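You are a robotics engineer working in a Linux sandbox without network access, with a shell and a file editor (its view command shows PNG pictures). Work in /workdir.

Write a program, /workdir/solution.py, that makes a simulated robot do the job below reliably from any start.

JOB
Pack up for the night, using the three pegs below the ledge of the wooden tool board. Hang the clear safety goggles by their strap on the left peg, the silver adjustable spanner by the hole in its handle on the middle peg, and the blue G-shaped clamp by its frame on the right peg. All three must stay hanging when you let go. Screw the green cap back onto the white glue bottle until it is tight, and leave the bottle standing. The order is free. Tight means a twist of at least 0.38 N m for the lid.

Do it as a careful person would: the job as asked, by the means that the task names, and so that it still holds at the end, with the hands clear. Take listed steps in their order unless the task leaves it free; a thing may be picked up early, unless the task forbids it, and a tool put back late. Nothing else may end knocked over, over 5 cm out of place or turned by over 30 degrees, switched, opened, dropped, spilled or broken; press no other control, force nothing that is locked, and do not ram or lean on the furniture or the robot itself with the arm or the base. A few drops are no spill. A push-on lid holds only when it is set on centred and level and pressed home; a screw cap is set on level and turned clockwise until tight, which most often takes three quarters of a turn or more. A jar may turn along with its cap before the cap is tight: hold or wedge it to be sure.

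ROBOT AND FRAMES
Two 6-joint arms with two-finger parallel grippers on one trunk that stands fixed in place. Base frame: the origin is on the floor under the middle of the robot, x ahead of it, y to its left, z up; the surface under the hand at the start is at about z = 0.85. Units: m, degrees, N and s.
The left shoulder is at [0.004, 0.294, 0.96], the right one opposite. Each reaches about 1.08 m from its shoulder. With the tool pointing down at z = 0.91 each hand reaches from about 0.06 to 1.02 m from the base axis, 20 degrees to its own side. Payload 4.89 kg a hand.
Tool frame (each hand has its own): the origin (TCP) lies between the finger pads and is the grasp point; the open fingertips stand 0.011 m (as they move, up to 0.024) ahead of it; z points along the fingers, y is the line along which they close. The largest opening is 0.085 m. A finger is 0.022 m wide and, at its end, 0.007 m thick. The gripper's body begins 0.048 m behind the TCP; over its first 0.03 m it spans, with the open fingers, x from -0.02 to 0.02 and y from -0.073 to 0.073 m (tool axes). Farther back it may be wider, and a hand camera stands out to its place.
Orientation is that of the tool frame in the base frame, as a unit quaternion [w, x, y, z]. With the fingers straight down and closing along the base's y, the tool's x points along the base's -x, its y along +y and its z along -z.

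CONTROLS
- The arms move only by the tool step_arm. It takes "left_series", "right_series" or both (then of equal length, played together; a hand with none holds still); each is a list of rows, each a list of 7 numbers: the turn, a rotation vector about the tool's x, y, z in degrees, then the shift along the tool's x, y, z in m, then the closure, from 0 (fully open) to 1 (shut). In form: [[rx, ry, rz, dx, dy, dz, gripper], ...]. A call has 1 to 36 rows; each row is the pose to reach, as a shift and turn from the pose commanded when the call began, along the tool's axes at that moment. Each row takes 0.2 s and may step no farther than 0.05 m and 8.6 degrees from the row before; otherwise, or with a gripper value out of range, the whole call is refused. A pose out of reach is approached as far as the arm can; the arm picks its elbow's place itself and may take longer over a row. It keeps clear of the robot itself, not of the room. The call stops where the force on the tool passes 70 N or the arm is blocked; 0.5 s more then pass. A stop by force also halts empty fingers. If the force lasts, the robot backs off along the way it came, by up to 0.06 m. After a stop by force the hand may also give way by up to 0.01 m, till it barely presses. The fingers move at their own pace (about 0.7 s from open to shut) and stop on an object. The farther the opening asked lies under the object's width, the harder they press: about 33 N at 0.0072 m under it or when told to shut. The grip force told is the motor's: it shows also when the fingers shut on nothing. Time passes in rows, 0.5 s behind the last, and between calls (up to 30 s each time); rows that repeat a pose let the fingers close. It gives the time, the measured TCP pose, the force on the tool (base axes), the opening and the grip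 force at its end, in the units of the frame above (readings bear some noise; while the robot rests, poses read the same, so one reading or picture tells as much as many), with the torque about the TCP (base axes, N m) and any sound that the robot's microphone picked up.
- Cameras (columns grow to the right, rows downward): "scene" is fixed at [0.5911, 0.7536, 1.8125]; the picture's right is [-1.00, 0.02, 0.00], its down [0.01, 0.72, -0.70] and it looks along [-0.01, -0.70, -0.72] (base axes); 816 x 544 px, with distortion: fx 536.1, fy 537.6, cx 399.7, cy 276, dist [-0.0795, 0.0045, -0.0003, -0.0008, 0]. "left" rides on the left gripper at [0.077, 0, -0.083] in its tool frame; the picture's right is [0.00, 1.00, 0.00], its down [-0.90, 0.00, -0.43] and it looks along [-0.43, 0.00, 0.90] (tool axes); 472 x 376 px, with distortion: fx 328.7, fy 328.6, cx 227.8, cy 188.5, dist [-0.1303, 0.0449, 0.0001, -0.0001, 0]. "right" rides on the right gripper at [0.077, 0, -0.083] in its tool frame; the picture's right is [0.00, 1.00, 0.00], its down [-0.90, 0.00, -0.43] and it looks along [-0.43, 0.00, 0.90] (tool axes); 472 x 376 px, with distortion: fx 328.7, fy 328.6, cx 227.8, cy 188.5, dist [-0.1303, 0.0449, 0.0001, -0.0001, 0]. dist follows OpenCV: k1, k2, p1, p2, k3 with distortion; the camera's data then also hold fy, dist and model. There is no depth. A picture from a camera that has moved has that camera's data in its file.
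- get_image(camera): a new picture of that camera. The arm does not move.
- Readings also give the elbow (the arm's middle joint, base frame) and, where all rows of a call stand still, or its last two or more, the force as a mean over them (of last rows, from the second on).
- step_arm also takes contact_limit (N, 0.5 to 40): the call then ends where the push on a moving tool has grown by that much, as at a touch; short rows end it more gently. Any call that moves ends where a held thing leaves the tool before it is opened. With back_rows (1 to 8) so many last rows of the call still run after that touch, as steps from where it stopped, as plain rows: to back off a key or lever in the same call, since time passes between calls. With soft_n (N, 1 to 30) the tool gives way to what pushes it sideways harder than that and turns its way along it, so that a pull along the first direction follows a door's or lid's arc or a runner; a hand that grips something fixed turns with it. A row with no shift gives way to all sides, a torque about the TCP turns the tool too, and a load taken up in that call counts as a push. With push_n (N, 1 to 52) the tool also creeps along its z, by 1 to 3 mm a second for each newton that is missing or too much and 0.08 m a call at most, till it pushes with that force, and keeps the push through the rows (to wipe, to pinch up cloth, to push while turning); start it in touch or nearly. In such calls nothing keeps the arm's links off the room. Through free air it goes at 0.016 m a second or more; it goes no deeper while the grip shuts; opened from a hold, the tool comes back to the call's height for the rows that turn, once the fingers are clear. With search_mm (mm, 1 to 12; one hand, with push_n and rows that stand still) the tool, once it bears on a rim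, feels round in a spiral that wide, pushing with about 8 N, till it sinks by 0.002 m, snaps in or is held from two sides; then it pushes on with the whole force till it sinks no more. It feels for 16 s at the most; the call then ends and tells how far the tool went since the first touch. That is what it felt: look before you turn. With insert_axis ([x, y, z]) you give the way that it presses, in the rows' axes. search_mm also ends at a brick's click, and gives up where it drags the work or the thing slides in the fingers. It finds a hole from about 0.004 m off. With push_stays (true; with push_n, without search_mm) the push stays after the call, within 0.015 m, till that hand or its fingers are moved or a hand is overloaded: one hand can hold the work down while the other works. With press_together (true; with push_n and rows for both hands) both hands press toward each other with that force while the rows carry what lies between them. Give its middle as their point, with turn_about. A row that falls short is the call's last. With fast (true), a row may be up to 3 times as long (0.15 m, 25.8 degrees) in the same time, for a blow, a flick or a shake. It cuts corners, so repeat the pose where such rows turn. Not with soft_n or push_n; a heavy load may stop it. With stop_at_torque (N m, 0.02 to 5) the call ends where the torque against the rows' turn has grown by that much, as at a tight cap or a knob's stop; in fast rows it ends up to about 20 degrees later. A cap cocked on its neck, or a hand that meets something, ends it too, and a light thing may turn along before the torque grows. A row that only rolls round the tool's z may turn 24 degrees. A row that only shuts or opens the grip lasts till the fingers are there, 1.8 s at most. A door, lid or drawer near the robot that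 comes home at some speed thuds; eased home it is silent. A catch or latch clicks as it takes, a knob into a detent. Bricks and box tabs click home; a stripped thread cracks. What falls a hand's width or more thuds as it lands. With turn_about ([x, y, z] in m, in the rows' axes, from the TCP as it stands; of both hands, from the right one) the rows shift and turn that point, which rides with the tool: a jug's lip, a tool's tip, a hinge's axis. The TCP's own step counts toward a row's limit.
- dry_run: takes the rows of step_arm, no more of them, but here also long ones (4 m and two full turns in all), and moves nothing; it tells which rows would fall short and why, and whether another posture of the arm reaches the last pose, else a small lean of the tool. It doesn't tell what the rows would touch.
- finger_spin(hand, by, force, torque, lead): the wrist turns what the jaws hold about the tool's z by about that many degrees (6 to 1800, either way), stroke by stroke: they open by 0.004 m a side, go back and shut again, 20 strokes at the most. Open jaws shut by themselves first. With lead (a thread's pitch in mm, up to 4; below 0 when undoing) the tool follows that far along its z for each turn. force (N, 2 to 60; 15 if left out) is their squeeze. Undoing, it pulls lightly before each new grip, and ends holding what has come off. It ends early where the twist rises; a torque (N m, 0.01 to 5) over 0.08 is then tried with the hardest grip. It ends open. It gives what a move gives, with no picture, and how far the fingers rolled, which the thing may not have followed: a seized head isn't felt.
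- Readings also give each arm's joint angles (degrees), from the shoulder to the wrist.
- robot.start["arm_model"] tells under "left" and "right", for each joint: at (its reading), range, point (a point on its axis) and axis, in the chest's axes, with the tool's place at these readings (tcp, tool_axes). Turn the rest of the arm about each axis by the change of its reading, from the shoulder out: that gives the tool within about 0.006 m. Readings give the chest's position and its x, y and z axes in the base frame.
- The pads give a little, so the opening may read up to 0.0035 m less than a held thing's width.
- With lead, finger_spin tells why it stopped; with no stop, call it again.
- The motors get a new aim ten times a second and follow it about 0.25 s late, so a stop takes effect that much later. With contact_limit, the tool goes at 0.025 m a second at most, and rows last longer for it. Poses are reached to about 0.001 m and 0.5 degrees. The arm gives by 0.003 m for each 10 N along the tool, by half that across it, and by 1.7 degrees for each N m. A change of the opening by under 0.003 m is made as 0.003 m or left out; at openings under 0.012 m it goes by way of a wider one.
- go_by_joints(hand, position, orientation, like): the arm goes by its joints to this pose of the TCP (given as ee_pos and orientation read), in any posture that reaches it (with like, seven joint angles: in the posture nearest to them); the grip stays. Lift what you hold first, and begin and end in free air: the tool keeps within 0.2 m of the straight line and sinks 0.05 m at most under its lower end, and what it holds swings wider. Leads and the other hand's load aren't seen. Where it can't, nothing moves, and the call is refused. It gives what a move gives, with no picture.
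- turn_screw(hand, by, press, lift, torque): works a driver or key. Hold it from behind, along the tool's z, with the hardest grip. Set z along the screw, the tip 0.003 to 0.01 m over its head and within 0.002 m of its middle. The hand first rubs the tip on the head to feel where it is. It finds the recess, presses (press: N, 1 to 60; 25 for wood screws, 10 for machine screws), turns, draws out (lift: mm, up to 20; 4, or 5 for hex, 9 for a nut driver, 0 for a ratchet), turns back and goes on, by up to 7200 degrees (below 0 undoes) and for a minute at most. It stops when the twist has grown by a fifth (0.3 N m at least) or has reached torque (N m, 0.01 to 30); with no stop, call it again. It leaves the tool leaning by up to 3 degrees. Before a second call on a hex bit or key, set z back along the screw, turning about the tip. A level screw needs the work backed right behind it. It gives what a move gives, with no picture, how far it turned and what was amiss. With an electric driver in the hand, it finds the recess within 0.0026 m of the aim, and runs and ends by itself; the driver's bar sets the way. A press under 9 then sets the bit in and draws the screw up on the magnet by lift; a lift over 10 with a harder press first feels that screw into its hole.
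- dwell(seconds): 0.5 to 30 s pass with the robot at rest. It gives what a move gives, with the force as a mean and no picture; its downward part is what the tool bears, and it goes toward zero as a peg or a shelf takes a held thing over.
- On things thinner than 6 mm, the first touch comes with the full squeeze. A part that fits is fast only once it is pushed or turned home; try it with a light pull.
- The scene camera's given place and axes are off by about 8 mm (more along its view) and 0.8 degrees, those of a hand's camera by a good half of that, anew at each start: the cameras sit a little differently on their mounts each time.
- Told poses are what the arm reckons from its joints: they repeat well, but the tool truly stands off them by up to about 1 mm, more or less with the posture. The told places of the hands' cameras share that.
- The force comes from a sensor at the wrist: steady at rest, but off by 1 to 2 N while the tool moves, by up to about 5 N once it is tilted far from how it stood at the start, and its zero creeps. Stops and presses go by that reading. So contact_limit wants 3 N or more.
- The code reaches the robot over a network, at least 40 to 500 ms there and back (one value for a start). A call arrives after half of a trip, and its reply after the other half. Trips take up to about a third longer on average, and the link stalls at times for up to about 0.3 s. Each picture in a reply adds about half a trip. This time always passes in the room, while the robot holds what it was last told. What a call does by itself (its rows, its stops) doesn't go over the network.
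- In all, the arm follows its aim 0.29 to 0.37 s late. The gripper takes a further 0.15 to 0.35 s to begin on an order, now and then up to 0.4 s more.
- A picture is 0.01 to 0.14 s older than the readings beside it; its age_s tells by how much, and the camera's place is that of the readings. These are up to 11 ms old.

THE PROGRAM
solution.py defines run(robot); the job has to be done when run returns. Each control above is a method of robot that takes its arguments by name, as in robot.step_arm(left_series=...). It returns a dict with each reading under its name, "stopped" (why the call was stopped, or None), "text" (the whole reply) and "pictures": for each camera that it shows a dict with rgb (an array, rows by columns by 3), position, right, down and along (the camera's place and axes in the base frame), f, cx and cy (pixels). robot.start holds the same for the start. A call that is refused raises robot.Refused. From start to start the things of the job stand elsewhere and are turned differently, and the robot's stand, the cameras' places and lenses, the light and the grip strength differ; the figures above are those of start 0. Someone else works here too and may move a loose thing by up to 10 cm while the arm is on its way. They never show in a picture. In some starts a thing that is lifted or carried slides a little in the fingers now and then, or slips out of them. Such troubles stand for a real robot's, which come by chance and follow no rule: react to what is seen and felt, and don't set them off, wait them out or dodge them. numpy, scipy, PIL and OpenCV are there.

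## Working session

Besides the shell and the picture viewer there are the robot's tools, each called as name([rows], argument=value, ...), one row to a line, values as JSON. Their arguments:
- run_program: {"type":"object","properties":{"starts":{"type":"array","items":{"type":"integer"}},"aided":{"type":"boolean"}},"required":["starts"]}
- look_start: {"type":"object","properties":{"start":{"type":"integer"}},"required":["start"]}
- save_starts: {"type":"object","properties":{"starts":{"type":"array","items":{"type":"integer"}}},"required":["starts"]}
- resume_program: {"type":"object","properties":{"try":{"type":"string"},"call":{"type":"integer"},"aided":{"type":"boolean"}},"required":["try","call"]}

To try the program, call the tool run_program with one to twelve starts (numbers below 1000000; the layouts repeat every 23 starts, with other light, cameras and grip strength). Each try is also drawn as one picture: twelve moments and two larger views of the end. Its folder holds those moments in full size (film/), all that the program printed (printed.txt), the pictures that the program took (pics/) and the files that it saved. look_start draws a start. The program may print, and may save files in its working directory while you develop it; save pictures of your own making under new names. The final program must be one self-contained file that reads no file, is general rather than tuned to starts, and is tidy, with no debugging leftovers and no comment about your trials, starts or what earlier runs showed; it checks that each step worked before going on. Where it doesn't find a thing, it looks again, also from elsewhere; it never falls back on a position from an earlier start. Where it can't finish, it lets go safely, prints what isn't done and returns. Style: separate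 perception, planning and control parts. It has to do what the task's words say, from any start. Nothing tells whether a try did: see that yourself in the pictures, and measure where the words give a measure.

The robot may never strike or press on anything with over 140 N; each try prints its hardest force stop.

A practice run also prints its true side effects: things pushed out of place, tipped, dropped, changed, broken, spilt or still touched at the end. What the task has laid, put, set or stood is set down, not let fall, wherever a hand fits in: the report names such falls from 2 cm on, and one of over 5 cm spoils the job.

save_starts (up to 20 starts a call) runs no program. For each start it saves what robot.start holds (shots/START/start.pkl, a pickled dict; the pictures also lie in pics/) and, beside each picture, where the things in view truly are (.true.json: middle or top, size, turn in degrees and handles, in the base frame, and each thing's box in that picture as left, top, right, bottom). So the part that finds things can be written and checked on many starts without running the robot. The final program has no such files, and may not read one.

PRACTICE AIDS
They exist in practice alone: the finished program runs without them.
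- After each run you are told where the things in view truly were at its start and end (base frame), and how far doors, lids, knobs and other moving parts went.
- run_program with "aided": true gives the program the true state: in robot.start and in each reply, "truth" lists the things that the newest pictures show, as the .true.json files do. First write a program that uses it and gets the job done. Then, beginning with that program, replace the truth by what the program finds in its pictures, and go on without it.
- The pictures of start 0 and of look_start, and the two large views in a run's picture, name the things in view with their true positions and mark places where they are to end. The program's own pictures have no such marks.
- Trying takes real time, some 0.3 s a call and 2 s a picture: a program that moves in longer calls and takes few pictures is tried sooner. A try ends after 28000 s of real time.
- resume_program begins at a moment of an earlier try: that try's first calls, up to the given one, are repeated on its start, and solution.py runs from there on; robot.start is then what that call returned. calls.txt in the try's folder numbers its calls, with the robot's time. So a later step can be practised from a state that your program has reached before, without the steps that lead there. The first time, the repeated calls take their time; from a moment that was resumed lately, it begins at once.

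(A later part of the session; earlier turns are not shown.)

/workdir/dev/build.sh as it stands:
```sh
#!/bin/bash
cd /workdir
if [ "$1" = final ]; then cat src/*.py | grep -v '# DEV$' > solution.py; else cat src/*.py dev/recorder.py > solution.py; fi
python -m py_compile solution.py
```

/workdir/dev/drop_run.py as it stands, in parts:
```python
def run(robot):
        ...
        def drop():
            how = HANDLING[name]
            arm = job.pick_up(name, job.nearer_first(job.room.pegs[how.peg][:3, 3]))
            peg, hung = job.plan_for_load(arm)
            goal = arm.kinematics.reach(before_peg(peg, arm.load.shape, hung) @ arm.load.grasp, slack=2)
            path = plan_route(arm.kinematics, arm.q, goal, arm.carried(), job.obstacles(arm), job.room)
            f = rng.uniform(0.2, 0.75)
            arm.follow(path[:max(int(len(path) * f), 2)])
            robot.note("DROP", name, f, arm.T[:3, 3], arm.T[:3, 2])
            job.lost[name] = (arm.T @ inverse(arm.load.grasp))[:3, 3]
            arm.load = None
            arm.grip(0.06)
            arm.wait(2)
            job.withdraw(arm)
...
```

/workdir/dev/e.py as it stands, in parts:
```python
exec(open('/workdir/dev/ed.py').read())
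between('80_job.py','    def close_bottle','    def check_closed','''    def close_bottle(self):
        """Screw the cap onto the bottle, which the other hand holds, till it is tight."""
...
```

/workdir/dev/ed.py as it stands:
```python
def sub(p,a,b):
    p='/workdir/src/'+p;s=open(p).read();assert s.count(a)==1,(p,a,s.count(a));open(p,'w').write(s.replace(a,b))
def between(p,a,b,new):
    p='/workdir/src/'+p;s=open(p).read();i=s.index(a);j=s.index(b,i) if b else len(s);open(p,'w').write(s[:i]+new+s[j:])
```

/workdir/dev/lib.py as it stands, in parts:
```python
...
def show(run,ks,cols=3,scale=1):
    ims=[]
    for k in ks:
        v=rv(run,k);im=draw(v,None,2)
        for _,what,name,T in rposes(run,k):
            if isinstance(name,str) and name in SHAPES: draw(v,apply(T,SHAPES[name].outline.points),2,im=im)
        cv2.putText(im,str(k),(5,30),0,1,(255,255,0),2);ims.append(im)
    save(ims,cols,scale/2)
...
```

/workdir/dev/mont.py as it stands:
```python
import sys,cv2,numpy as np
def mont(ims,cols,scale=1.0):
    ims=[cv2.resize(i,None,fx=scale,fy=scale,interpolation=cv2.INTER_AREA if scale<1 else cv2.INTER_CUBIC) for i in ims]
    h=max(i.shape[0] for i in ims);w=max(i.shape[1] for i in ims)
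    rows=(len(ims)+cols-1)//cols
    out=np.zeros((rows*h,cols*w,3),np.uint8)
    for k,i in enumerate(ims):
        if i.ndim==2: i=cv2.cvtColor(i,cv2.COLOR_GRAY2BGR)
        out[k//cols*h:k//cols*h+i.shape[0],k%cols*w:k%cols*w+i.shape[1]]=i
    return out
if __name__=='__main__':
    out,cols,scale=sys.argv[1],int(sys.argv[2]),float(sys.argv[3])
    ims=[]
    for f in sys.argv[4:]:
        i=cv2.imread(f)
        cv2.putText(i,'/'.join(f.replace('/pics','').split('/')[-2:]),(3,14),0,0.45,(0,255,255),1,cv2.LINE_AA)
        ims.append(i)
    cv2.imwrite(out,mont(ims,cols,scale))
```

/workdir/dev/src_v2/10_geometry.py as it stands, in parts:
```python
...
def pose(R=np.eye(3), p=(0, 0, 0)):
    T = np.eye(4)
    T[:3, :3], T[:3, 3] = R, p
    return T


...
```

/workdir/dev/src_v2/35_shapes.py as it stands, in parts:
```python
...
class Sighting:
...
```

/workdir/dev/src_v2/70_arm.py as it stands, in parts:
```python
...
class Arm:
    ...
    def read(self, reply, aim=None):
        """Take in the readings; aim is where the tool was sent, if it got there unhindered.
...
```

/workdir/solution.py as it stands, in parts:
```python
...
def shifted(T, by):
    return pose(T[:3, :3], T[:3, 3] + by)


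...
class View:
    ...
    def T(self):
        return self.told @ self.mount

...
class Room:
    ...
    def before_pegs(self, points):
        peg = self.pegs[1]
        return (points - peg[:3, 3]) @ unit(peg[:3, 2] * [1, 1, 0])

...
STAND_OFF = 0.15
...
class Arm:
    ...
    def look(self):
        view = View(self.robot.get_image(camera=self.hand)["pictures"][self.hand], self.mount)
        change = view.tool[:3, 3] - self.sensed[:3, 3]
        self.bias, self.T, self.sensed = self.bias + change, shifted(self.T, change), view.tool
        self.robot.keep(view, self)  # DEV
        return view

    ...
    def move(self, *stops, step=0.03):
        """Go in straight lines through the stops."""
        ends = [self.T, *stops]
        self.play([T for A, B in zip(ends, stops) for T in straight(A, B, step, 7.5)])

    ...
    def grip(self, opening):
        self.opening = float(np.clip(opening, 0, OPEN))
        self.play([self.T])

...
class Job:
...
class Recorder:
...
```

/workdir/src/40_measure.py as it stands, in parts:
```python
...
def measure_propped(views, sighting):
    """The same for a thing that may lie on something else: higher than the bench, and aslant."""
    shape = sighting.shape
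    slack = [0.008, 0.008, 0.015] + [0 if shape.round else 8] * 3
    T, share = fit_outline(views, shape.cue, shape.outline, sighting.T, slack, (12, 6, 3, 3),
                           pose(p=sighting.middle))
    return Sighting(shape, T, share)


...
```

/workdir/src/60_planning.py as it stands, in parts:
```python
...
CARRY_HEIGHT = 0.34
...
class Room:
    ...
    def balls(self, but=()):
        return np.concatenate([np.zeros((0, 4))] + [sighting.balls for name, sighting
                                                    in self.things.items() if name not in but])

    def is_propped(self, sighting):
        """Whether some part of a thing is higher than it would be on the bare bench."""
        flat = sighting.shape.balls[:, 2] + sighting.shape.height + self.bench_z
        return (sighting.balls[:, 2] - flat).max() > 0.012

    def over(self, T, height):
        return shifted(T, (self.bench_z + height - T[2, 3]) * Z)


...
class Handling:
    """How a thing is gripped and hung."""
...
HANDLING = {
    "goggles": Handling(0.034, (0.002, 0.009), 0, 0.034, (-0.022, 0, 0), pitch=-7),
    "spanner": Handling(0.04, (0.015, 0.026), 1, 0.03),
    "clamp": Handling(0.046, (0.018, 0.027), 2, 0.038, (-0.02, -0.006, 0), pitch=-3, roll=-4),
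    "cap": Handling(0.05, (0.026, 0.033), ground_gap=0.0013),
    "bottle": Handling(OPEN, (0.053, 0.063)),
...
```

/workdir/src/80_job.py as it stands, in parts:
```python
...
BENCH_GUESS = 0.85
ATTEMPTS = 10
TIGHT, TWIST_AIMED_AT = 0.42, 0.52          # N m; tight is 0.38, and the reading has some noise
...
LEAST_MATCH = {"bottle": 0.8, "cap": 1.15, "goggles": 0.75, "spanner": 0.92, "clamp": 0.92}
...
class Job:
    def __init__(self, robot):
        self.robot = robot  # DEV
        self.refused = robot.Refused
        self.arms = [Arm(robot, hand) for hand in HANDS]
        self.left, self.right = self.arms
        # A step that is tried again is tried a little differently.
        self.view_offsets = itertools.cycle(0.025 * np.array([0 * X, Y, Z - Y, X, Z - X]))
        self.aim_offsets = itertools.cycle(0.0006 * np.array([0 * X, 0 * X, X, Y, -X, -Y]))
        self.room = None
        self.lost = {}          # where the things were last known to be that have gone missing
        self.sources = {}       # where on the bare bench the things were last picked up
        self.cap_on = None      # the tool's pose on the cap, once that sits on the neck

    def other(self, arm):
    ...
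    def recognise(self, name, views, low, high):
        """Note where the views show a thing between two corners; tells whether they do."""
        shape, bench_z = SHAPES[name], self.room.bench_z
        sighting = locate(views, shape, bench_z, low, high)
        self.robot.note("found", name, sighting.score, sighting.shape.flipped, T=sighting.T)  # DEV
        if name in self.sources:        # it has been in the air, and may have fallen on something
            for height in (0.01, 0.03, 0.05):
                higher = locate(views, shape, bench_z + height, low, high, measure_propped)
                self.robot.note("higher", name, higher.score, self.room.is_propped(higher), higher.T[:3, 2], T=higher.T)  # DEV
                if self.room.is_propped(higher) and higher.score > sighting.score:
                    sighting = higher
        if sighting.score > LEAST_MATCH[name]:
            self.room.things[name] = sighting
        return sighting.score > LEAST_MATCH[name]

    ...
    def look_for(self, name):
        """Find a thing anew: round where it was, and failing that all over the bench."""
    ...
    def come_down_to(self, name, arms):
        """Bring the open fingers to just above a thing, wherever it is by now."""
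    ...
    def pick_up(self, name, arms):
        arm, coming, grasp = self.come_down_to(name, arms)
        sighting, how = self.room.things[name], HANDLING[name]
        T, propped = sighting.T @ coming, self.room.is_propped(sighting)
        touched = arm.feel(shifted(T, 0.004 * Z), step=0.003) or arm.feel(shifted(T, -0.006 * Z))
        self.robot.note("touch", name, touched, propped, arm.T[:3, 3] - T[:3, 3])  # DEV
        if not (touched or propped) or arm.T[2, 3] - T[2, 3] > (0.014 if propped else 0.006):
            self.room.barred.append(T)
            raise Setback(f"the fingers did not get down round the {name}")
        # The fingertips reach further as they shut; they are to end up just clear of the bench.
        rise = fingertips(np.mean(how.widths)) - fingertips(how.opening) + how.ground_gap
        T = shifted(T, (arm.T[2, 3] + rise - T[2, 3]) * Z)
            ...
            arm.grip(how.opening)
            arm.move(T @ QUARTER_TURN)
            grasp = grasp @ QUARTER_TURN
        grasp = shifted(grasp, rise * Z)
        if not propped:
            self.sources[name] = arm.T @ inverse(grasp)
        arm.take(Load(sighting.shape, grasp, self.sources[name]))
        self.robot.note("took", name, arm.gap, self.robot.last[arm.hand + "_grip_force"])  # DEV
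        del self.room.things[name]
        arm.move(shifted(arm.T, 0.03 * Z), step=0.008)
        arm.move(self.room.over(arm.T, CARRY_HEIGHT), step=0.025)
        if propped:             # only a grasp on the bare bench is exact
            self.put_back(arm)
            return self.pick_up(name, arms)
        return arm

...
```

```bash
cd /workdir; for s in 801 802 803 805 806 808; do echo == $s; python - $s <<'E'
import sys
L=open(f'/workdir/runs/039_start{sys.argv[1]}/log.txt').read().split('\n')
for i,l in enumerate(L):
    if ' DROP ' in l:
        name=l.split()[4]; tn={'goggles':'safety goggles','spanner':'adjustable spanner','clamp':'g clamp'}[name]
        print(l[:110])
        t=[x for x in L[i:] if 'truth '+tn in x][:1]
        print('    ',t[0][:120] if t else None)
        for x in [x for x in L[i:] if ' found '+name in x or ' higher '+name in x][:4]: print('      ',' '.join(x.split()[2:])[:110])
E
done
```

```text
== 801
c55 t136 v21 DROP goggles 0.4055 [0.6779 0.3655 1.1961] [ 0.5905  0.0184 -0.8069]
     c56 t138 v21    truth safety goggles [769. 450. 886. -90. 176.]
       v24 found goggles 0.8022 False @[0.7097 0.4468 0.8597] -170.4
       v24 higher goggles 0.8463 True [0.5917 0.0115 0.8061] @[0.697 0.4549 0.9022] 176.6
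       v24 higher goggles 0.9092 True [ 0.5401 -0.1173 0.8334] @[0.6924 0.4625 0.9029] 172.0
       v24 higher goggles 0.8328 True [ 0.4926 -0.0882 0.8658] @[0.6898 0.4619 0.9087] 166.7
c105 t248 v35 DROP spanner 0.5608 [ 0.6692 -0.0454  1.1742] [ 0.7185 -0.1807 -0.6716]
     c106 t250 v35    truth adjustable spanner [ 865.  -19.  858. -114.    0.]
       v37 found spanner 0.8262 True @[ 0.8515 -0.1659 0.8547] 91.7
       v37 higher spanner 0.8520 True [0.217 0.3409 0.9147] @[ 0.8709 -0.1648 0.819 ] 77.5
       v37 higher spanner 0.8593 True [0.1884 0.3295 0.9252] @[ 0.8679 -0.1626 0.8244] 78.4
       v37 higher spanner 0.8163 True [ 0.8411 -0.229 0.49 ] @[0.9447 0.2025 0.9017] 73.0
c336 t1028 v126 DROP clamp 0.6135 [ 0.7343 -0.221   1.2034] [ 0.8092 -0.0242 -0.5871]
     c337 t1029 v126    truth g clamp [ 793. -236.  878.  -60.   12.]
       v128 found clamp 1.1960 False @[ 0.8346 -0.2876 0.8597] -65.7
       v128 higher clamp 1.2105 True [ 0.071 -0.1958 0.9781] @[ 0.8348 -0.2882 0.8606] -60.9
       v128 higher clamp 1.0881 True [ 0.0745 -0.1973 0.9775] @[ 0.8347 -0.2883 0.8611] -60.8
       v128 higher clamp 1.0068 True [ 0.0854 -0.1904 0.978 ] @[ 0.7912 -0.2105 0.8807] 119.1
== 802
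c55 t129 v21 DROP goggles 0.4802 [0.6959 0.233  1.2167] [ 0.682  -0.1104 -0.723 ]
     c56 t131 v21    truth safety goggles [ 910.   32.  929. -155.   90.]
       v24 found goggles 0.3657 False @[0.7293 0.1812 0.8592] -179.9
       v24 higher goggles 0.2398 False [0. 0. 1.] @[0.6161 0.1828 0.8692] 95.0
       v24 higher goggles 0.4607 True [ 0.0035 -0.0592 0.9982] @[0.816 0.0253 0.8886] 89.6
       v24 higher goggles 0.4461 True [ 0.2269 -0.0121 0.9739] @[0.784 0.0201 0.8934] 96.1
c267 t815 v107 DROP spanner 0.5379 [ 0.7393 -0.0092  1.1693] [ 0.7162 -0.1176 -0.6879]
     c268 t816 v107    truth adjustable spanner [896.  24. 880. -38. 163.]
       v108 found spanner 0.5715 True @[0.6995 0.0674 0.8542] -88.7
       v108 higher spanner 0.6160 True [ 0.4402 -0.4472 0.7786] @[0.7136 0.0686 0.8077] -78.3
       v108 higher spanner 0.5932 True [ 0.3644 -0.3247 0.8728] @[0.7089 0.0551 0.8273] -81.8
       v108 higher spanner 0.5671 True [0.5722 0.1013 0.8138] @[0.6961 0.1929 0.8988] 77.5
c342 t1056 v132 DROP clamp 0.6438 [ 0.7939 -0.2358  1.2158] [ 0.8334 -0.052  -0.5502]
     c343 t1058 v132    truth g clamp [ 871. -216.  892.  -88.  167.]
       v134 found clamp 0.9328 False @[ 0.8731 -0.1897 0.8592] 89.0
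       v134 higher clamp 1.1357 True [-0.0537 -0.257 0.9649] @[ 0.8615 -0.1951 0.8993] 92.9
       v134 higher clamp 1.1650 True [-0.0552 -0.2534 0.9658] @[ 0.8616 -0.195 0.8992] 92.8
       v134 higher clamp 1.1861 True [-0.0525 -0.257 0.965 ] @[ 0.866 -0.283 0.8762] -87.0
== 803
c56 t154 v21 DROP goggles 0.4769 [0.6819 0.3445 1.2144] [ 0.6882  0.0336 -0.7247]
     c57 t156 v21    truth safety goggles [887. 372. 885. 111. 176.]
       v24 found goggles 0.5818 False @[0.8793 0.4357 0.8601] 89.5
       v24 higher goggles 0.5808 True [-0.093 -0.4053 0.9094] @[0.8657 0.4403 0.9425] 73.8
       v24 higher goggles 0.6520 True [-0.0425 -0.5594 0.8278] @[0.8679 0.4444 0.9476] 69.0
       v24 higher goggles 0.6462 True [-0.0917 -0.5045 0.8585] @[0.8674 0.4445 0.9546] 68.8
c120 t347 v41 DROP spanner 0.7476 [0.7694 0.0509 1.1752] [ 0.8959  0.1001 -0.4328]
     c121 t349 v41    truth adjustable spanner [ 865. -170.  872.   99.   56.]
       v42 found spanner 0.7406 False @[ 0.8616 -0.092 0.8551] 97.9
       v42 higher spanner 0.7561 True [0.6299 0.0759 0.7729] @[ 1.0281 -0.0679 0.7992] -38.5
       v42 higher spanner 0.8706 True [0.9257 0.0887 0.3676] @[0.7401 0.3058 0.8732] -82.9
       v42 higher spanner 0.7814 True [ 0.737 -0.18 0.6515] @[ 0.8319 -0.1086 0.9298] -122.9
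c186 t553 v62 DROP clamp 0.6184 [ 0.7273 -0.35    1.2246] [ 0.7934 -0.1541 -0.5889]
     c187 t555 v62    truth g clamp [ 874. -405.  872.  -88.  154.]
       v65 found clamp 1.1645 True @[ 0.8698 -0.4756 0.8601] -84.6
       v65 higher clamp 1.1930 True [-0.3946 0.0842 0.915 ] @[ 0.8638 -0.475 0.8796] -87.5
       v65 higher clamp 1.1306 True [-0.3997 0.0806 0.9131] @[ 0.8638 -0.4751 0.8796] -87.5
       v65 higher clamp 1.0396 True [-0.4033 0.0816 0.9114] @[ 0.8637 -0.475 0.8798] -87.5
== 805
c55 t123 v21 DROP goggles 0.3751 [0.6482 0.2872 1.1947] [ 0.545  -0.0474 -0.8371]
     c56 t124 v21    truth safety goggles [ 809.  460.  940. -175.   89.]
       v24 found goggles 0.4582 False @[0.7982 0.3203 0.86 ] -103.0
       v24 higher goggles 0.4790 True [-0.2266 0.2242 0.9478] @[ 0.8697 -0.003 0.8867] -60.8
       v24 higher goggles 0.5294 True [-0.1641 -0.0528 0.985 ] @[0.8059 0.3134 0.8777] -95.2
       v24 higher goggles 0.5072 True [-0.4099 0.0042 0.9121] @[0.8235 0.3092 0.8939] -82.9
c285 t809 v116 DROP spanner 0.5395 [ 0.6533 -0.0587  1.1744] [ 0.7007 -0.1842 -0.6893]
     c286 t811 v116    truth adjustable spanner [ 753.   53.  886. -110.   91.]
       v119 found spanner 0.6957 True @[ 0.8449 -0.1619 0.855 ] 93.9
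       v119 higher spanner 0.6743 True [0.4064 0.0598 0.9117] @[ 0.6827 -0.2204 0.8579] 81.7
       v119 higher spanner 0.6739 False [ 0.322 -0.0223 0.9465] @[ 0.6655 -0.2408 0.8616] 92.1
       v119 higher spanner 0.7777 True [ 0.7802 -0.0793 0.6204] @[0.9183 0.0848 0.8702] 74.4
c481 t1402 v192 DROP clamp 0.3705 [ 0.6279 -0.3408  1.1984] [ 0.507  -0.1137 -0.8544]
     c482 t1404 v192    truth g clamp [ 657. -424.  874.  -17.    9.]
       v195 found clamp 1.0722 False @[ 0.7237 -0.4324 0.86 ] -17.0
       v195 higher clamp 1.0718 True [0.1925 0.0256 0.981 ] @[ 0.725 -0.4324 0.859 ] -16.8
       v195 higher clamp 0.9621 True [0.1943 0.0311 0.9804] @[ 0.6392 -0.4065 0.8754] 163.2
       v195 higher clamp 0.9098 True [0.195 0.0324 0.9803] @[ 0.6392 -0.4065 0.8755] 163.2
== 806
c55 t132 v21 DROP goggles 0.4525 [0.6196 0.3115 1.2334] [ 0.6613 -0.0239 -0.7497]
     c56 t134 v21    truth safety goggles [ 656.  399.  906. -122.  157.]
       v24 found goggles 0.7676 False @[0.6157 0.4574 0.8605] 143.1
       v24 higher goggles 0.7569 True [ 0.5655 -0.2767 0.7769] @[0.6223 0.4628 0.9078] 113.1
       v24 higher goggles 0.7793 True [-0.2881 0.2342 0.9285] @[0.5971 0.4279 0.887 ] 160.9
       v24 higher goggles 0.8144 True [ 0.4283 -0.0712 0.9008] @[0.596 0.4442 0.918 ] 139.8
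c175 t366 v50 DROP spanner 0.7499 [ 0.7694 -0.0042  1.1674] [ 0.8884 -0.116  -0.4442]
     c176 t367 v50    truth adjustable spanner [ 883.   26.  864. -157.    5.]
       v58 found spanner 0.7725 False @[ 0.2327 -0.195 0.8555] -89.5
       v58 higher spanner 0.7773 True [0.0419 0.2415 0.9695] @[0.2306 0.1112 0.9029] -87.5
       v58 higher spanner 0.7827 True [-0.0534 0.1105 0.9924] @[ 0.2248 -0.2178 0.9142] -90.4
       v58 higher spanner 0.7855 True [-0.0481 0.1283 0.9906] @[ 0.2235 -0.2212 0.923 ] -91.0
== 808
c55 t128 v21 DROP goggles 0.2447 [0.5171 0.2766 1.2101] [ 0.3668 -0.031  -0.9298]
     c56 t129 v21    truth safety goggles [669. 232. 901. 173.  10.]
       v24 found goggles 0.7576 False @[0.7015 0.1653 0.8602] -60.7
       v24 higher goggles 0.7810 True [-0.1504 0.1079 0.9827] @[0.6971 0.1766 0.8887] -59.3
       v24 higher goggles 0.7815 True [-0.1957 0.0265 0.9803] @[0.7083 0.1925 0.8922] -42.9
       v24 higher goggles 0.7699 True [-0.1772 -0.0485 0.983 ] @[0.7016 0.1904 0.9003] -46.4
c161 t375 v46 DROP spanner 0.2531 [ 0.5755 -0.0102  1.1776] [ 0.3594 -0.1001 -0.9278]
     c162 t377 v46    truth adjustable spanner [534. -54. 855. -70. 177.]
       v49 found spanner 1.2458 True @[0.5031 0.0318 0.8552] 109.1
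       v49 higher spanner 1.2331 True [-0.2914 -0.0083 0.9566] @[0.4993 0.0329 0.8473] 110.6
       v49 higher spanner 1.1446 True [-0.2965 -0.0041 0.955 ] @[0.4991 0.0334 0.847 ] 110.6
       v49 higher spanner 0.9398 True [-0.302 -0.0103 0.9533] @[0.4992 0.0334 0.8475] 110.6
c224 t498 v64 DROP clamp 0.6334 [ 0.7781 -0.2529  1.2283] [ 0.8249 -0.0666 -0.5614]
     c225 t500 v64    truth g clamp [ 807. -324.  864.  -43.    4.]
       v67 found clamp 1.1546 True @[ 0.798 -0.3041 0.8602] 137.8
       v67 higher clamp 1.1644 False [-0.0973 -0.0232 0.995 ] @[ 0.7979 -0.3041 0.8584] 137.0
       v67 higher clamp 1.1293 False [-0.0888 -0.0191 0.9959] @[ 0.8643 -0.366 0.8636] -42.9
       v67 higher clamp 1.0344 False [-0.0831 -0.0158 0.9964] @[ 0.8642 -0.366 0.8639] -42.9
```

```bash
cd /workdir; python - <<'E'
exec(open('dev/lib.py').read())
show('039_start806',[21,27,30,33,34,35],3,0.9)
E
grep "truth safety" runs/039_start806/log.txt | cut -c1-100; grep -v truth runs/039_start803/log.txt | cut -c1-130 | sed -n '/DROP clamp/,$p' | grep -v higher | head -24;  grep -v truth runs/039_start803/log.txt | cut -c1-130 | sed -n '/DROP goggles/,$p' | grep -v higher | head -8; grep -v truth runs/039_start806/log.txt | cut -c1-130 | grep -B6 -m1 "no room for the fingers round the spanner"
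```

```text
c0 t0 v0    truth safety goggles [351. 278. 887.  47.   1.]
c53 t125 v21    truth safety goggles [352. 280. 917.  48.   1.]
c54 t128 v21    truth safety goggles [ 353.  279. 1203.   48.    1.]
c55 t132 v21    truth safety goggles [ 602.  394. 1233.  145.   41.]
c56 t134 v21    truth safety goggles [ 656.  399.  906. -122.  157.]
c69 t169 v26    truth safety goggles [ 660.  402.  902. -118.  162.]
c74 t177 v27    truth safety goggles [ 665.  406.  903. -116.  164.]
c75 t178 v27    truth safety goggles [ 659.  407.  921. -113.  156.]
c76 t181 v27    truth safety goggles [ 657.  406. 1146. -113.  155.]
c77 t184 v27    truth safety goggles [ 353.  280. 1180. -138.  167.]
c79 t187 v27    truth safety goggles [ 352.  278.  983. -138.  168.]
c80 t195 v27    truth safety goggles [ 352.  279.  912. -138.  168.]
c81 t201 v27    truth safety goggles [ 355.  280.  879. -137.  167.]
c82 t202 v27    truth safety goggles [ 353.  281.  874. -138.  162.]
c83 t204 v27    truth safety goggles [ 349.  284.  869. -138.  154.]
c87 t211 v28    truth safety goggles [ 359.  229.  869. -138.  154.]
c88 t211 v28    truth safety goggles [ 365.  200.  869. -138.  154.]
c89 t213 v29    truth safety goggles [ 367.  189.  869. -138.  154.]
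c132 t292 v41    truth safety goggles [ 364.  190.  869. -137.  155.]
c186 t553 v62 DROP clamp 0.6184 [ 0.7273 -0.35    1.2246] [ 0.7934 -0.1541 -0.5889]
c194 t568 v65 found clamp 1.1645 True @[ 0.8698 -0.4756  0.8601] -84.6
c194 t568 v65 plan clamp right 0.1262 True
c197 t603 v66 still clamp 0.9541 0.0006 @[ 0.8639 -0.4748  0.8796] -87.8
c199 t606 v67 still clamp 0.8265 0.0008 @[ 0.8634 -0.4741  0.8796] -87.9
c201 t608 v68 still clamp 0.9559 0.0005 @[ 0.8638 -0.4743  0.8796] -87.4
c202 t612 v68 touch clamp True True [0.0004 0.0002 0.0093]
c204 t616 v68 took clamp 0.0208 41.9000
c205 t617 v68    stopped stopped in row 3 (right hand): the held thing left the tool; the commanded pose is now the measured one
c205 t617 v68 SETBACK the clamp slipped out of the fingers
c210 t629 v69 found clamp 1.1457 True @[ 0.8788 -0.4754  0.8601] -86.9
c210 t629 v69 plan clamp right 0.1293 True
c213 t665 v70 still clamp 0.9174 0.0019 @[ 0.871  -0.4749  0.901 ] -89.7
c215 t668 v71 still clamp 0.8602 0.0012 @[ 0.8702 -0.4736  0.901 ] -90.2
c217 t671 v72 still clamp 0.7121 0.0022 @[ 0.8698 -0.4728  0.901 ] -89.3
c219 t677 v72 touch clamp False True [ 0.0002  0.     -0.006 ]
c221 t681 v72 took clamp 0.0220 42.4000
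c223 t686 v72 SETBACK there is no free way for the arm
c224 t688 v72 hang clamp right [ 0.2094 -2.9951 -7.9982] [   1.5704   50.8899   62.8112  201.7017   92.0073 -171.9356]
c224 t688 v72 SETBACK there is no free way for the arm
c225 t690 v72 hang clamp right [ 0.2094 -2.9951 -7.9982] [   1.5704   50.8899   62.8112  201.7017   92.0073 -171.9356]
c225 t690 v72 SETBACK there is no free way for the arm
c226 t692 v72 hang clamp right [ 0.2094 -2.9951 -7.9982] [   1.5704   50.8899   62.8112  201.7017   92.0073 -171.9356]
c226 t692 v72 SETBACK there is no free way for the arm
c56 t154 v21 DROP goggles 0.4769 [0.6819 0.3445 1.2144] [ 0.6882  0.0336 -0.7247]
c57 t156 v21    sound thud
c64 t167 v24 found goggles 0.5818 False @[0.8793 0.4357 0.8601] 89.5
c81 t212 v32 found goggles 0.5680 False @[ 0.3827 -0.3021  0.8601] 5.2
c95 t267 v38 found goggles 0.7785 False @[0.9658 0.4272 0.8601] 40.9
c96 t301 v38 plan goggles left 0.2948 True
c96 t301 v38 SETBACK there is no free way for the arm
c98 t304 v38 plan goggles left 0.2948 True
c308 t784 v106 found spanner 0.7195 True @[ 0.1775 -0.1175  0.8555] 81.0
c308 t784 v106 higher spanner 0.9525 True [ 0.9947  0.0038 -0.1027] @[ 0.168  -0.1372  0.8096] 92.6
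c308 t784 v106 higher spanner 0.9541 True [ 0.9946  0.0031 -0.1038] @[ 0.1706 -0.1444  0.8303] 93.1
c308 t784 v106 higher spanner 0.9607 True [ 0.9972  0.0164 -0.0736] @[ 0.1708 -0.1474  0.8297] 93.6
c310 t817 v107 still bottle 1.0000 0.0005 @[ 0.4778 -0.2104  0.8505] 0.0
c310 t817 v107 plan spanner right -0.0492 True
c310 t817 v107 SETBACK there is no room for the fingers round the spanner
```

View /workdir/v/a.png

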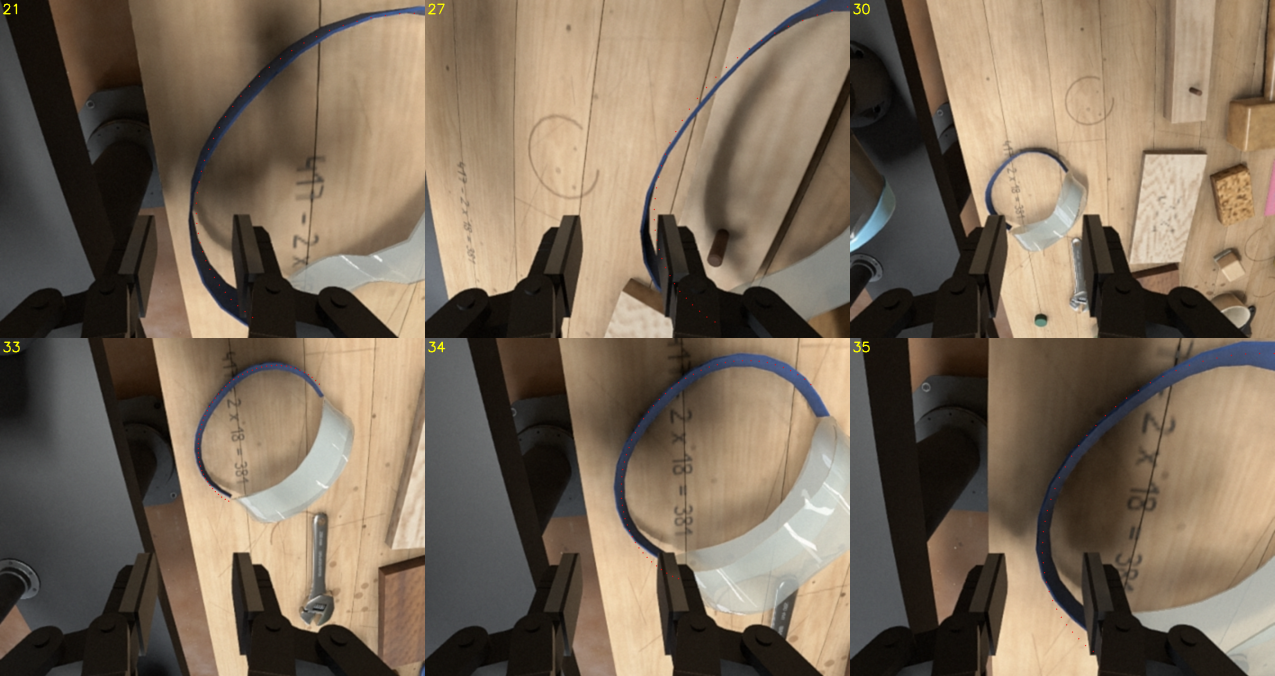

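```bash
cd /workdir; sed -n 101,108p runs/039_start806/calls.txt; dev/build.sh; cat >> solution.py <<'E'

def run(robot):
    robot = Recorder(robot)
    job = Job(robot); arm = job.left
    print(arm.gap, arm.T[:3, 3])
    arm.opening = 0.034
    arm.grip(0.0); print(arm.gap, robot.last["left_grip_force"], robot.last["left_ft_force"]); arm.look()
    arm.grip(0.0); print(arm.gap)
    arm.move(shifted(arm.T, 0.03 * Z), step=0.008); print(arm.gap); arm.look()
    arm.move(shifted(arm.T, 0.1 * Z), step=0.02); print(arm.gap); arm.look()
E
```

```text
101 241.0 s step_arm
102 241.2 s get_image
103 244.2 s step_arm
104 246.5 s step_arm
105 247.5 s step_arm
106 248.9 s step_arm
107 249.9 s step_arm
108 252.0 s step_arm
```

resume_program(try="039_start806", call=105, aided=true)

```text
start 806: the program ran to its end; ended at 254 s after 7 calls; force stops 0; side effects: goggles is still touched; picture: runs/040_start806/film.png
truly, at the start (base frame, m): g clamp middle [0.417, -0.41, 0.863], turned 171.0 degrees; right peg top [1.01, -0.2, 1.229], turned -90.0 degrees; adjustable spanner middle [0.43, -0.02, 0.858], turned -90.0 degrees; middle peg top [1.01, 0.05, 1.229], turned -90.0 degrees; safety goggles middle [0.351, 0.278, 0.887], turned 47.0 degrees; left peg top [1.01, 0.3, 1.229], turned -90.0 degrees; glue bottle middle [0.476, -0.211, 0.934], turned -93.0 degrees
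truly, at the end (base frame, m): g clamp middle [0.417, -0.41, 0.863], turned 171.0 degrees; right peg top [1.01, -0.2, 1.229], turned -90.0 degrees; adjustable spanner middle [0.43, -0.02, 0.858], turned -90.0 degrees; middle peg top [1.01, 0.05, 1.229], turned -90.0 degrees; safety goggles middle [0.365, 0.191, 0.971], turned -134.0 degrees; left peg top [1.01, 0.3, 1.229], turned -90.0 degrees; glue bottle middle [0.476, -0.211, 0.934], turned -93.0 degrees; ash board middle [0.6, 0.13, 0.86], turned -96.0 degrees; lid middle [0.33, -0.15, 0.858], turned -90.0 degrees; oak rail middle [0.57, -0.4, 0.865], turned -97.0 degrees; glue brush middle [0.67, -0.38, 0.857], turned -90.0 degrees; ash offcut middle [0.315, 0.59, 0.862], turned -60.0 degrees; dowelled rail middle [0.62, 0.43, 0.87], turned -90.0 degrees; wood shaving middle [0.54, -0.6, 0.852], turned -128.0 degrees
truly, parts that move: right dowel slides from 0 (shut) to 14 (open) mm: 0 at the start, 0 to 0 on the way, 0 at the end; left dowel slides from 0 (shut) to 14 (open) mm: 0 at the start, 0 to 0 on the way, 0 at the end; drill feed lever turns from 0 (shut) to 100 (open) degrees: -0 at the start, -0 to -0 on the way, -0 at the end; drill guard turns from 0 (shut) to 100 (open) degrees: 0 at the start, 0 to 0 on the way, 0 at the end; left bench drawer slides from 0 (shut) to 360 (open) mm: 0 at the start, 0 to 0 on the way, 0 at the end; drill chuck turns from 0 (shut) to 360 (open) degrees: 0 at the start, 0 to 0 on the way, 0 at the end; drill quill slides from 0 (shut) to 60 (open) mm: -0 at the start, -0 to -0 on the way, -0 at the end; middle bench drawer slides from 0 (shut) to 360 (open) mm: 0 at the start, 0 to 0 on the way, 0 at the end
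0.0339 [0.28   0.1906 0.8745]
0.0096 40.8 [0.2, -1.1, 4.7]
0.0096
0.0061
0.0049
```

```bash
cd /workdir; python - <<'E'
exec(open('/workdir/dev/ed.py').read())
sub('60_planning.py','Handling(0.034, (0.002, 0.009)','Handling(0.034, (0.002, 0.012)')
sub('40_measure.py','''                           pose(p=sighting.middle))
    return Sighting(shape, T, share)
''','''                           pose(p=sighting.middle))
    return Sighting(shape, T, share) if T[2, 2] > 0.8 else replace(sighting, score=0.0)
''')
sub('60_planning.py','''        """Whether some part of a thing is higher than it would be on the bare bench."""
        flat = sighting.shape.balls[:, 2] + sighting.shape.height + self.bench_z
        return (sighting.balls[:, 2] - flat).max() > 0.012
''','''        """Whether a thing is higher than it would be on the bare bench."""
        flat = sighting.shape.balls[:, 2] + sighting.shape.height + self.bench_z
        lift = sighting.balls[:, 2] - flat
        return lift.max() > 0.012 and lift.mean() > 0.003
''')
sub('80_job.py','''        self.sources = {}       # where on the bare bench the things were last picked up
''','''        self.sources = {}       # where on the bare bench the things were last picked up
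        self.missed = set()     # the things that the last grasp failed on
''')
sub('80_job.py','''        if name in self.sources:        # it has been in the air, and may have fallen on something
            for height in (0.01, 0.03, 0.05):
''','''        if name in self.sources and (name in self.missed or sighting.score < LEAST_MATCH[name]):
            # It has been in the air, and may have fallen on something.
            for height in (0.01, 0.03, 0.05):
''')
sub('80_job.py','''        arm, coming, grasp = self.come_down_to(name, arms)
        sighting, how = self.room.things[name], HANDLING[name]
''','''        if name in self.missed:
            self.look_for(name)
        arm, coming, grasp = self.come_down_to(name, arms)
        self.missed.add(name)       # till the fingers have it
        sighting, how = self.room.things[name], HANDLING[name]
''')
sub('80_job.py','''        del self.room.things[name]
        arm.move(shifted(arm.T, 0.03 * Z), step=0.008)
        arm.move(self.room.over(arm.T, CARRY_HEIGHT), step=0.025)
''','''        del self.room.things[name]
        self.missed.remove(name)
        arm.move(shifted(arm.T, 0.03 * Z), step=0.008)
        arm.move(self.room.off_board(self.room.over(arm.T, CARRY_HEIGHT)), step=0.025)
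''')
E
sed -n '/^class Room/,/^def clearance/p' src/60_planning.py
```

```text
class Room:
    """What is known of the surroundings."""

    bench_z: float
    pegs: list
    things: dict = field(default_factory=dict)          # the sightings of what is on the bench
    barred: list = field(default_factory=list)          # grasps that something was in the way of

    # The bench is cluttered towards the board: (distance before the pegs, height kept over it).
    CLUTTER = [(9.0, 0.0), (0.43, 0.03), (0.33, 0.075), (0.06, 9.0)]

    def before_pegs(self, points):
        peg = self.pegs[1]
        return (points - peg[:3, 3]) @ unit(peg[:3, 2] * [1, 1, 0])

    def clearance(self, balls):
        """How far the balls keep off the bench, its clutter and the board."""
        ahead, height = self.before_pegs(balls[:, :3]), balls[:, 2] - self.bench_z
        return min((np.hypot(np.maximum(ahead - front, 0), np.maximum(height - top, 0))
                    - balls[:, 3]).min() for front, top in self.CLUTTER)

    def balls(self, but=()):
        return np.concatenate([np.zeros((0, 4))] + [sighting.balls for name, sighting
                                                    in self.things.items() if name not in but])

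    def is_propped(self, sighting):
        """Whether a thing is higher than it would be on the bare bench."""
        flat = sighting.shape.balls[:, 2] + sighting.shape.height + self.bench_z
        lift = sighting.balls[:, 2] - flat
        return lift.max() > 0.012 and lift.mean() > 0.003

    def over(self, T, height):
        return shifted(T, (self.bench_z + height - T[2, 3]) * Z)


def clearance(kinematics, path, carried, obstacles, room=None):
```

```bash
cd /workdir; python - <<'E'
exec(open('/workdir/dev/ed.py').read())
sub('80_job.py','''        arm.move(self.room.off_board(self.room.over(arm.T, CARRY_HEIGHT)), step=0.025)
''','''        arm.move(self.room.over(arm.T, CARRY_HEIGHT), step=0.025)
        if self.room.before_pegs(arm.T[:3, 3]) < STAND_OFF + 0.1:
            arm.move(shifted(arm.T, 0.12 * self.room.pegs[1][:3, 2]))
''')
E
sed -n '/def come_down_to/,/def put_back/p' src/80_job.py | grep -v '# DEV$'
sed -i 's/f = rng.uniform(0.2, 0.75)/f = rng.uniform(0.15, 0.42)/' dev/drop_run.py
dev/build.sh; sed -i 's/^ATTEMPTS = 10/ATTEMPTS = 5/' solution.py; cat dev/drop_run.py >> solution.py; python -m py_compile solution.py
```

```text
    def come_down_to(self, name, arms):
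        """Bring the open fingers to just above a thing, wherever it is by now."""
        confirmed = False       # it was doubted once, and a new search found it in the same place
        for _ in range(ATTEMPTS):
            if name not in self.room.things:
                self.look_for(name)
            arm, margin, coming, grasp = self.choose_grasp(name, arms)
            bottle, hand = self.room.things.get("bottle"), self.room.things[name].T @ coming
            if bottle is None or apart(bottle.balls, placed(hand, hand_balls(OPEN))) < 0.12:
                self.check_bottle([arm, self.other(arm)])
                arm, margin, coming, grasp = self.choose_grasp(name, arms)
            self.engage(arm)
            T = self.room.things[name].T @ coming
            if margin < PICK_MARGIN and self.make_room(name, T, margin):
                continue
            arm.opening = HANDLING[name].opening
            self.travel(arm, self.room.over(T, TRAVEL_HEIGHT))
            for height in (0.11, 0.03, None):
                if not self.still_there(name, arm.look()) and not confirmed:
                    break
                if height is None:
                    return arm, coming, grasp
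                arm.move(shifted(self.room.things[name].T @ coming, height * Z), step=0.02)
            doubted = self.room.things[name]
            self.withdraw(arm)
            self.look_for(name)
            confirmed = np.linalg.norm(self.room.things[name].middle - doubted.middle) < 0.006
        raise Setback(f"each look shows the {name} in another place")

    def make_room(self, name, T, margin):
        """Set the bottle aside if it is in the way of a grasp at T; tells whether it was."""
        turns = range(0, 91, 15) if SHAPES[name].round else [0]
        blocked = np.concatenate([placed(shifted(T @ pose(rot(Z, turn)), lift * Z),
                                         hand_balls(HANDLING[name].opening))
                                  for turn in turns for lift in (0, 0.03, 0.06)])
        bottle = self.room.things["bottle"]
        if apart(blocked, bottle.balls) < PICK_MARGIN + 0.002:
            self.move_bottle(plan_bottle_place(self.room, blocked))
            return True
        if margin < 0:
            raise Setback(f"there is no room for the fingers round the {name}")
        return False

    def pick_up(self, name, arms):
        if name in self.missed:
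            self.look_for(name)
        arm, coming, grasp = self.come_down_to(name, arms)
        self.missed.add(name)       # till the fingers have it
        sighting, how = self.room.things[name], HANDLING[name]
        T, propped = sighting.T @ coming, self.room.is_propped(sighting)
        touched = arm.feel(shifted(T, 0.004 * Z), step=0.003) or arm.feel(shifted(T, -0.006 * Z))
        if not (touched or propped) or arm.T[2, 3] - T[2, 3] > (0.014 if propped else 0.006):
            self.room.barred.append(T)
            raise Setback(f"the fingers did not get down round the {name}")
        # The fingertips reach further as they shut; they are to end up just clear of the bench.
        rise = fingertips(np.mean(how.widths)) - fingertips(how.opening) + how.ground_gap
        T = shifted(T, (arm.T[2, 3] + rise - T[2, 3]) * Z)
        arm.move(T)
        if sighting.shape.round:
            # Shutting twice, a quarter turn apart, puts the cap on the tool's axis.
            arm.grip(2 * CAP_RADIUS - 0.001)
            arm.grip(how.opening)
            arm.move(T @ QUARTER_TURN)
            grasp = grasp @ QUARTER_TURN
        grasp = shifted(grasp, rise * Z)
        if not propped:
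            self.sources[name] = arm.T @ inverse(grasp)
        arm.take(Load(sighting.shape, grasp, self.sources[name]))
        del self.room.things[name]
        self.missed.remove(name)
        arm.move(shifted(arm.T, 0.03 * Z), step=0.008)
        arm.move(self.room.over(arm.T, CARRY_HEIGHT), step=0.025)
        if self.room.before_pegs(arm.T[:3, 3]) < STAND_OFF + 0.1:
            arm.move(shifted(arm.T, 0.12 * self.room.pegs[1][:3, 2]))
        if propped:             # only a grasp on the bare bench is exact
            self.put_back(arm)
            return self.pick_up(name, arms)
        return arm

    def put_back(self, arm):
```

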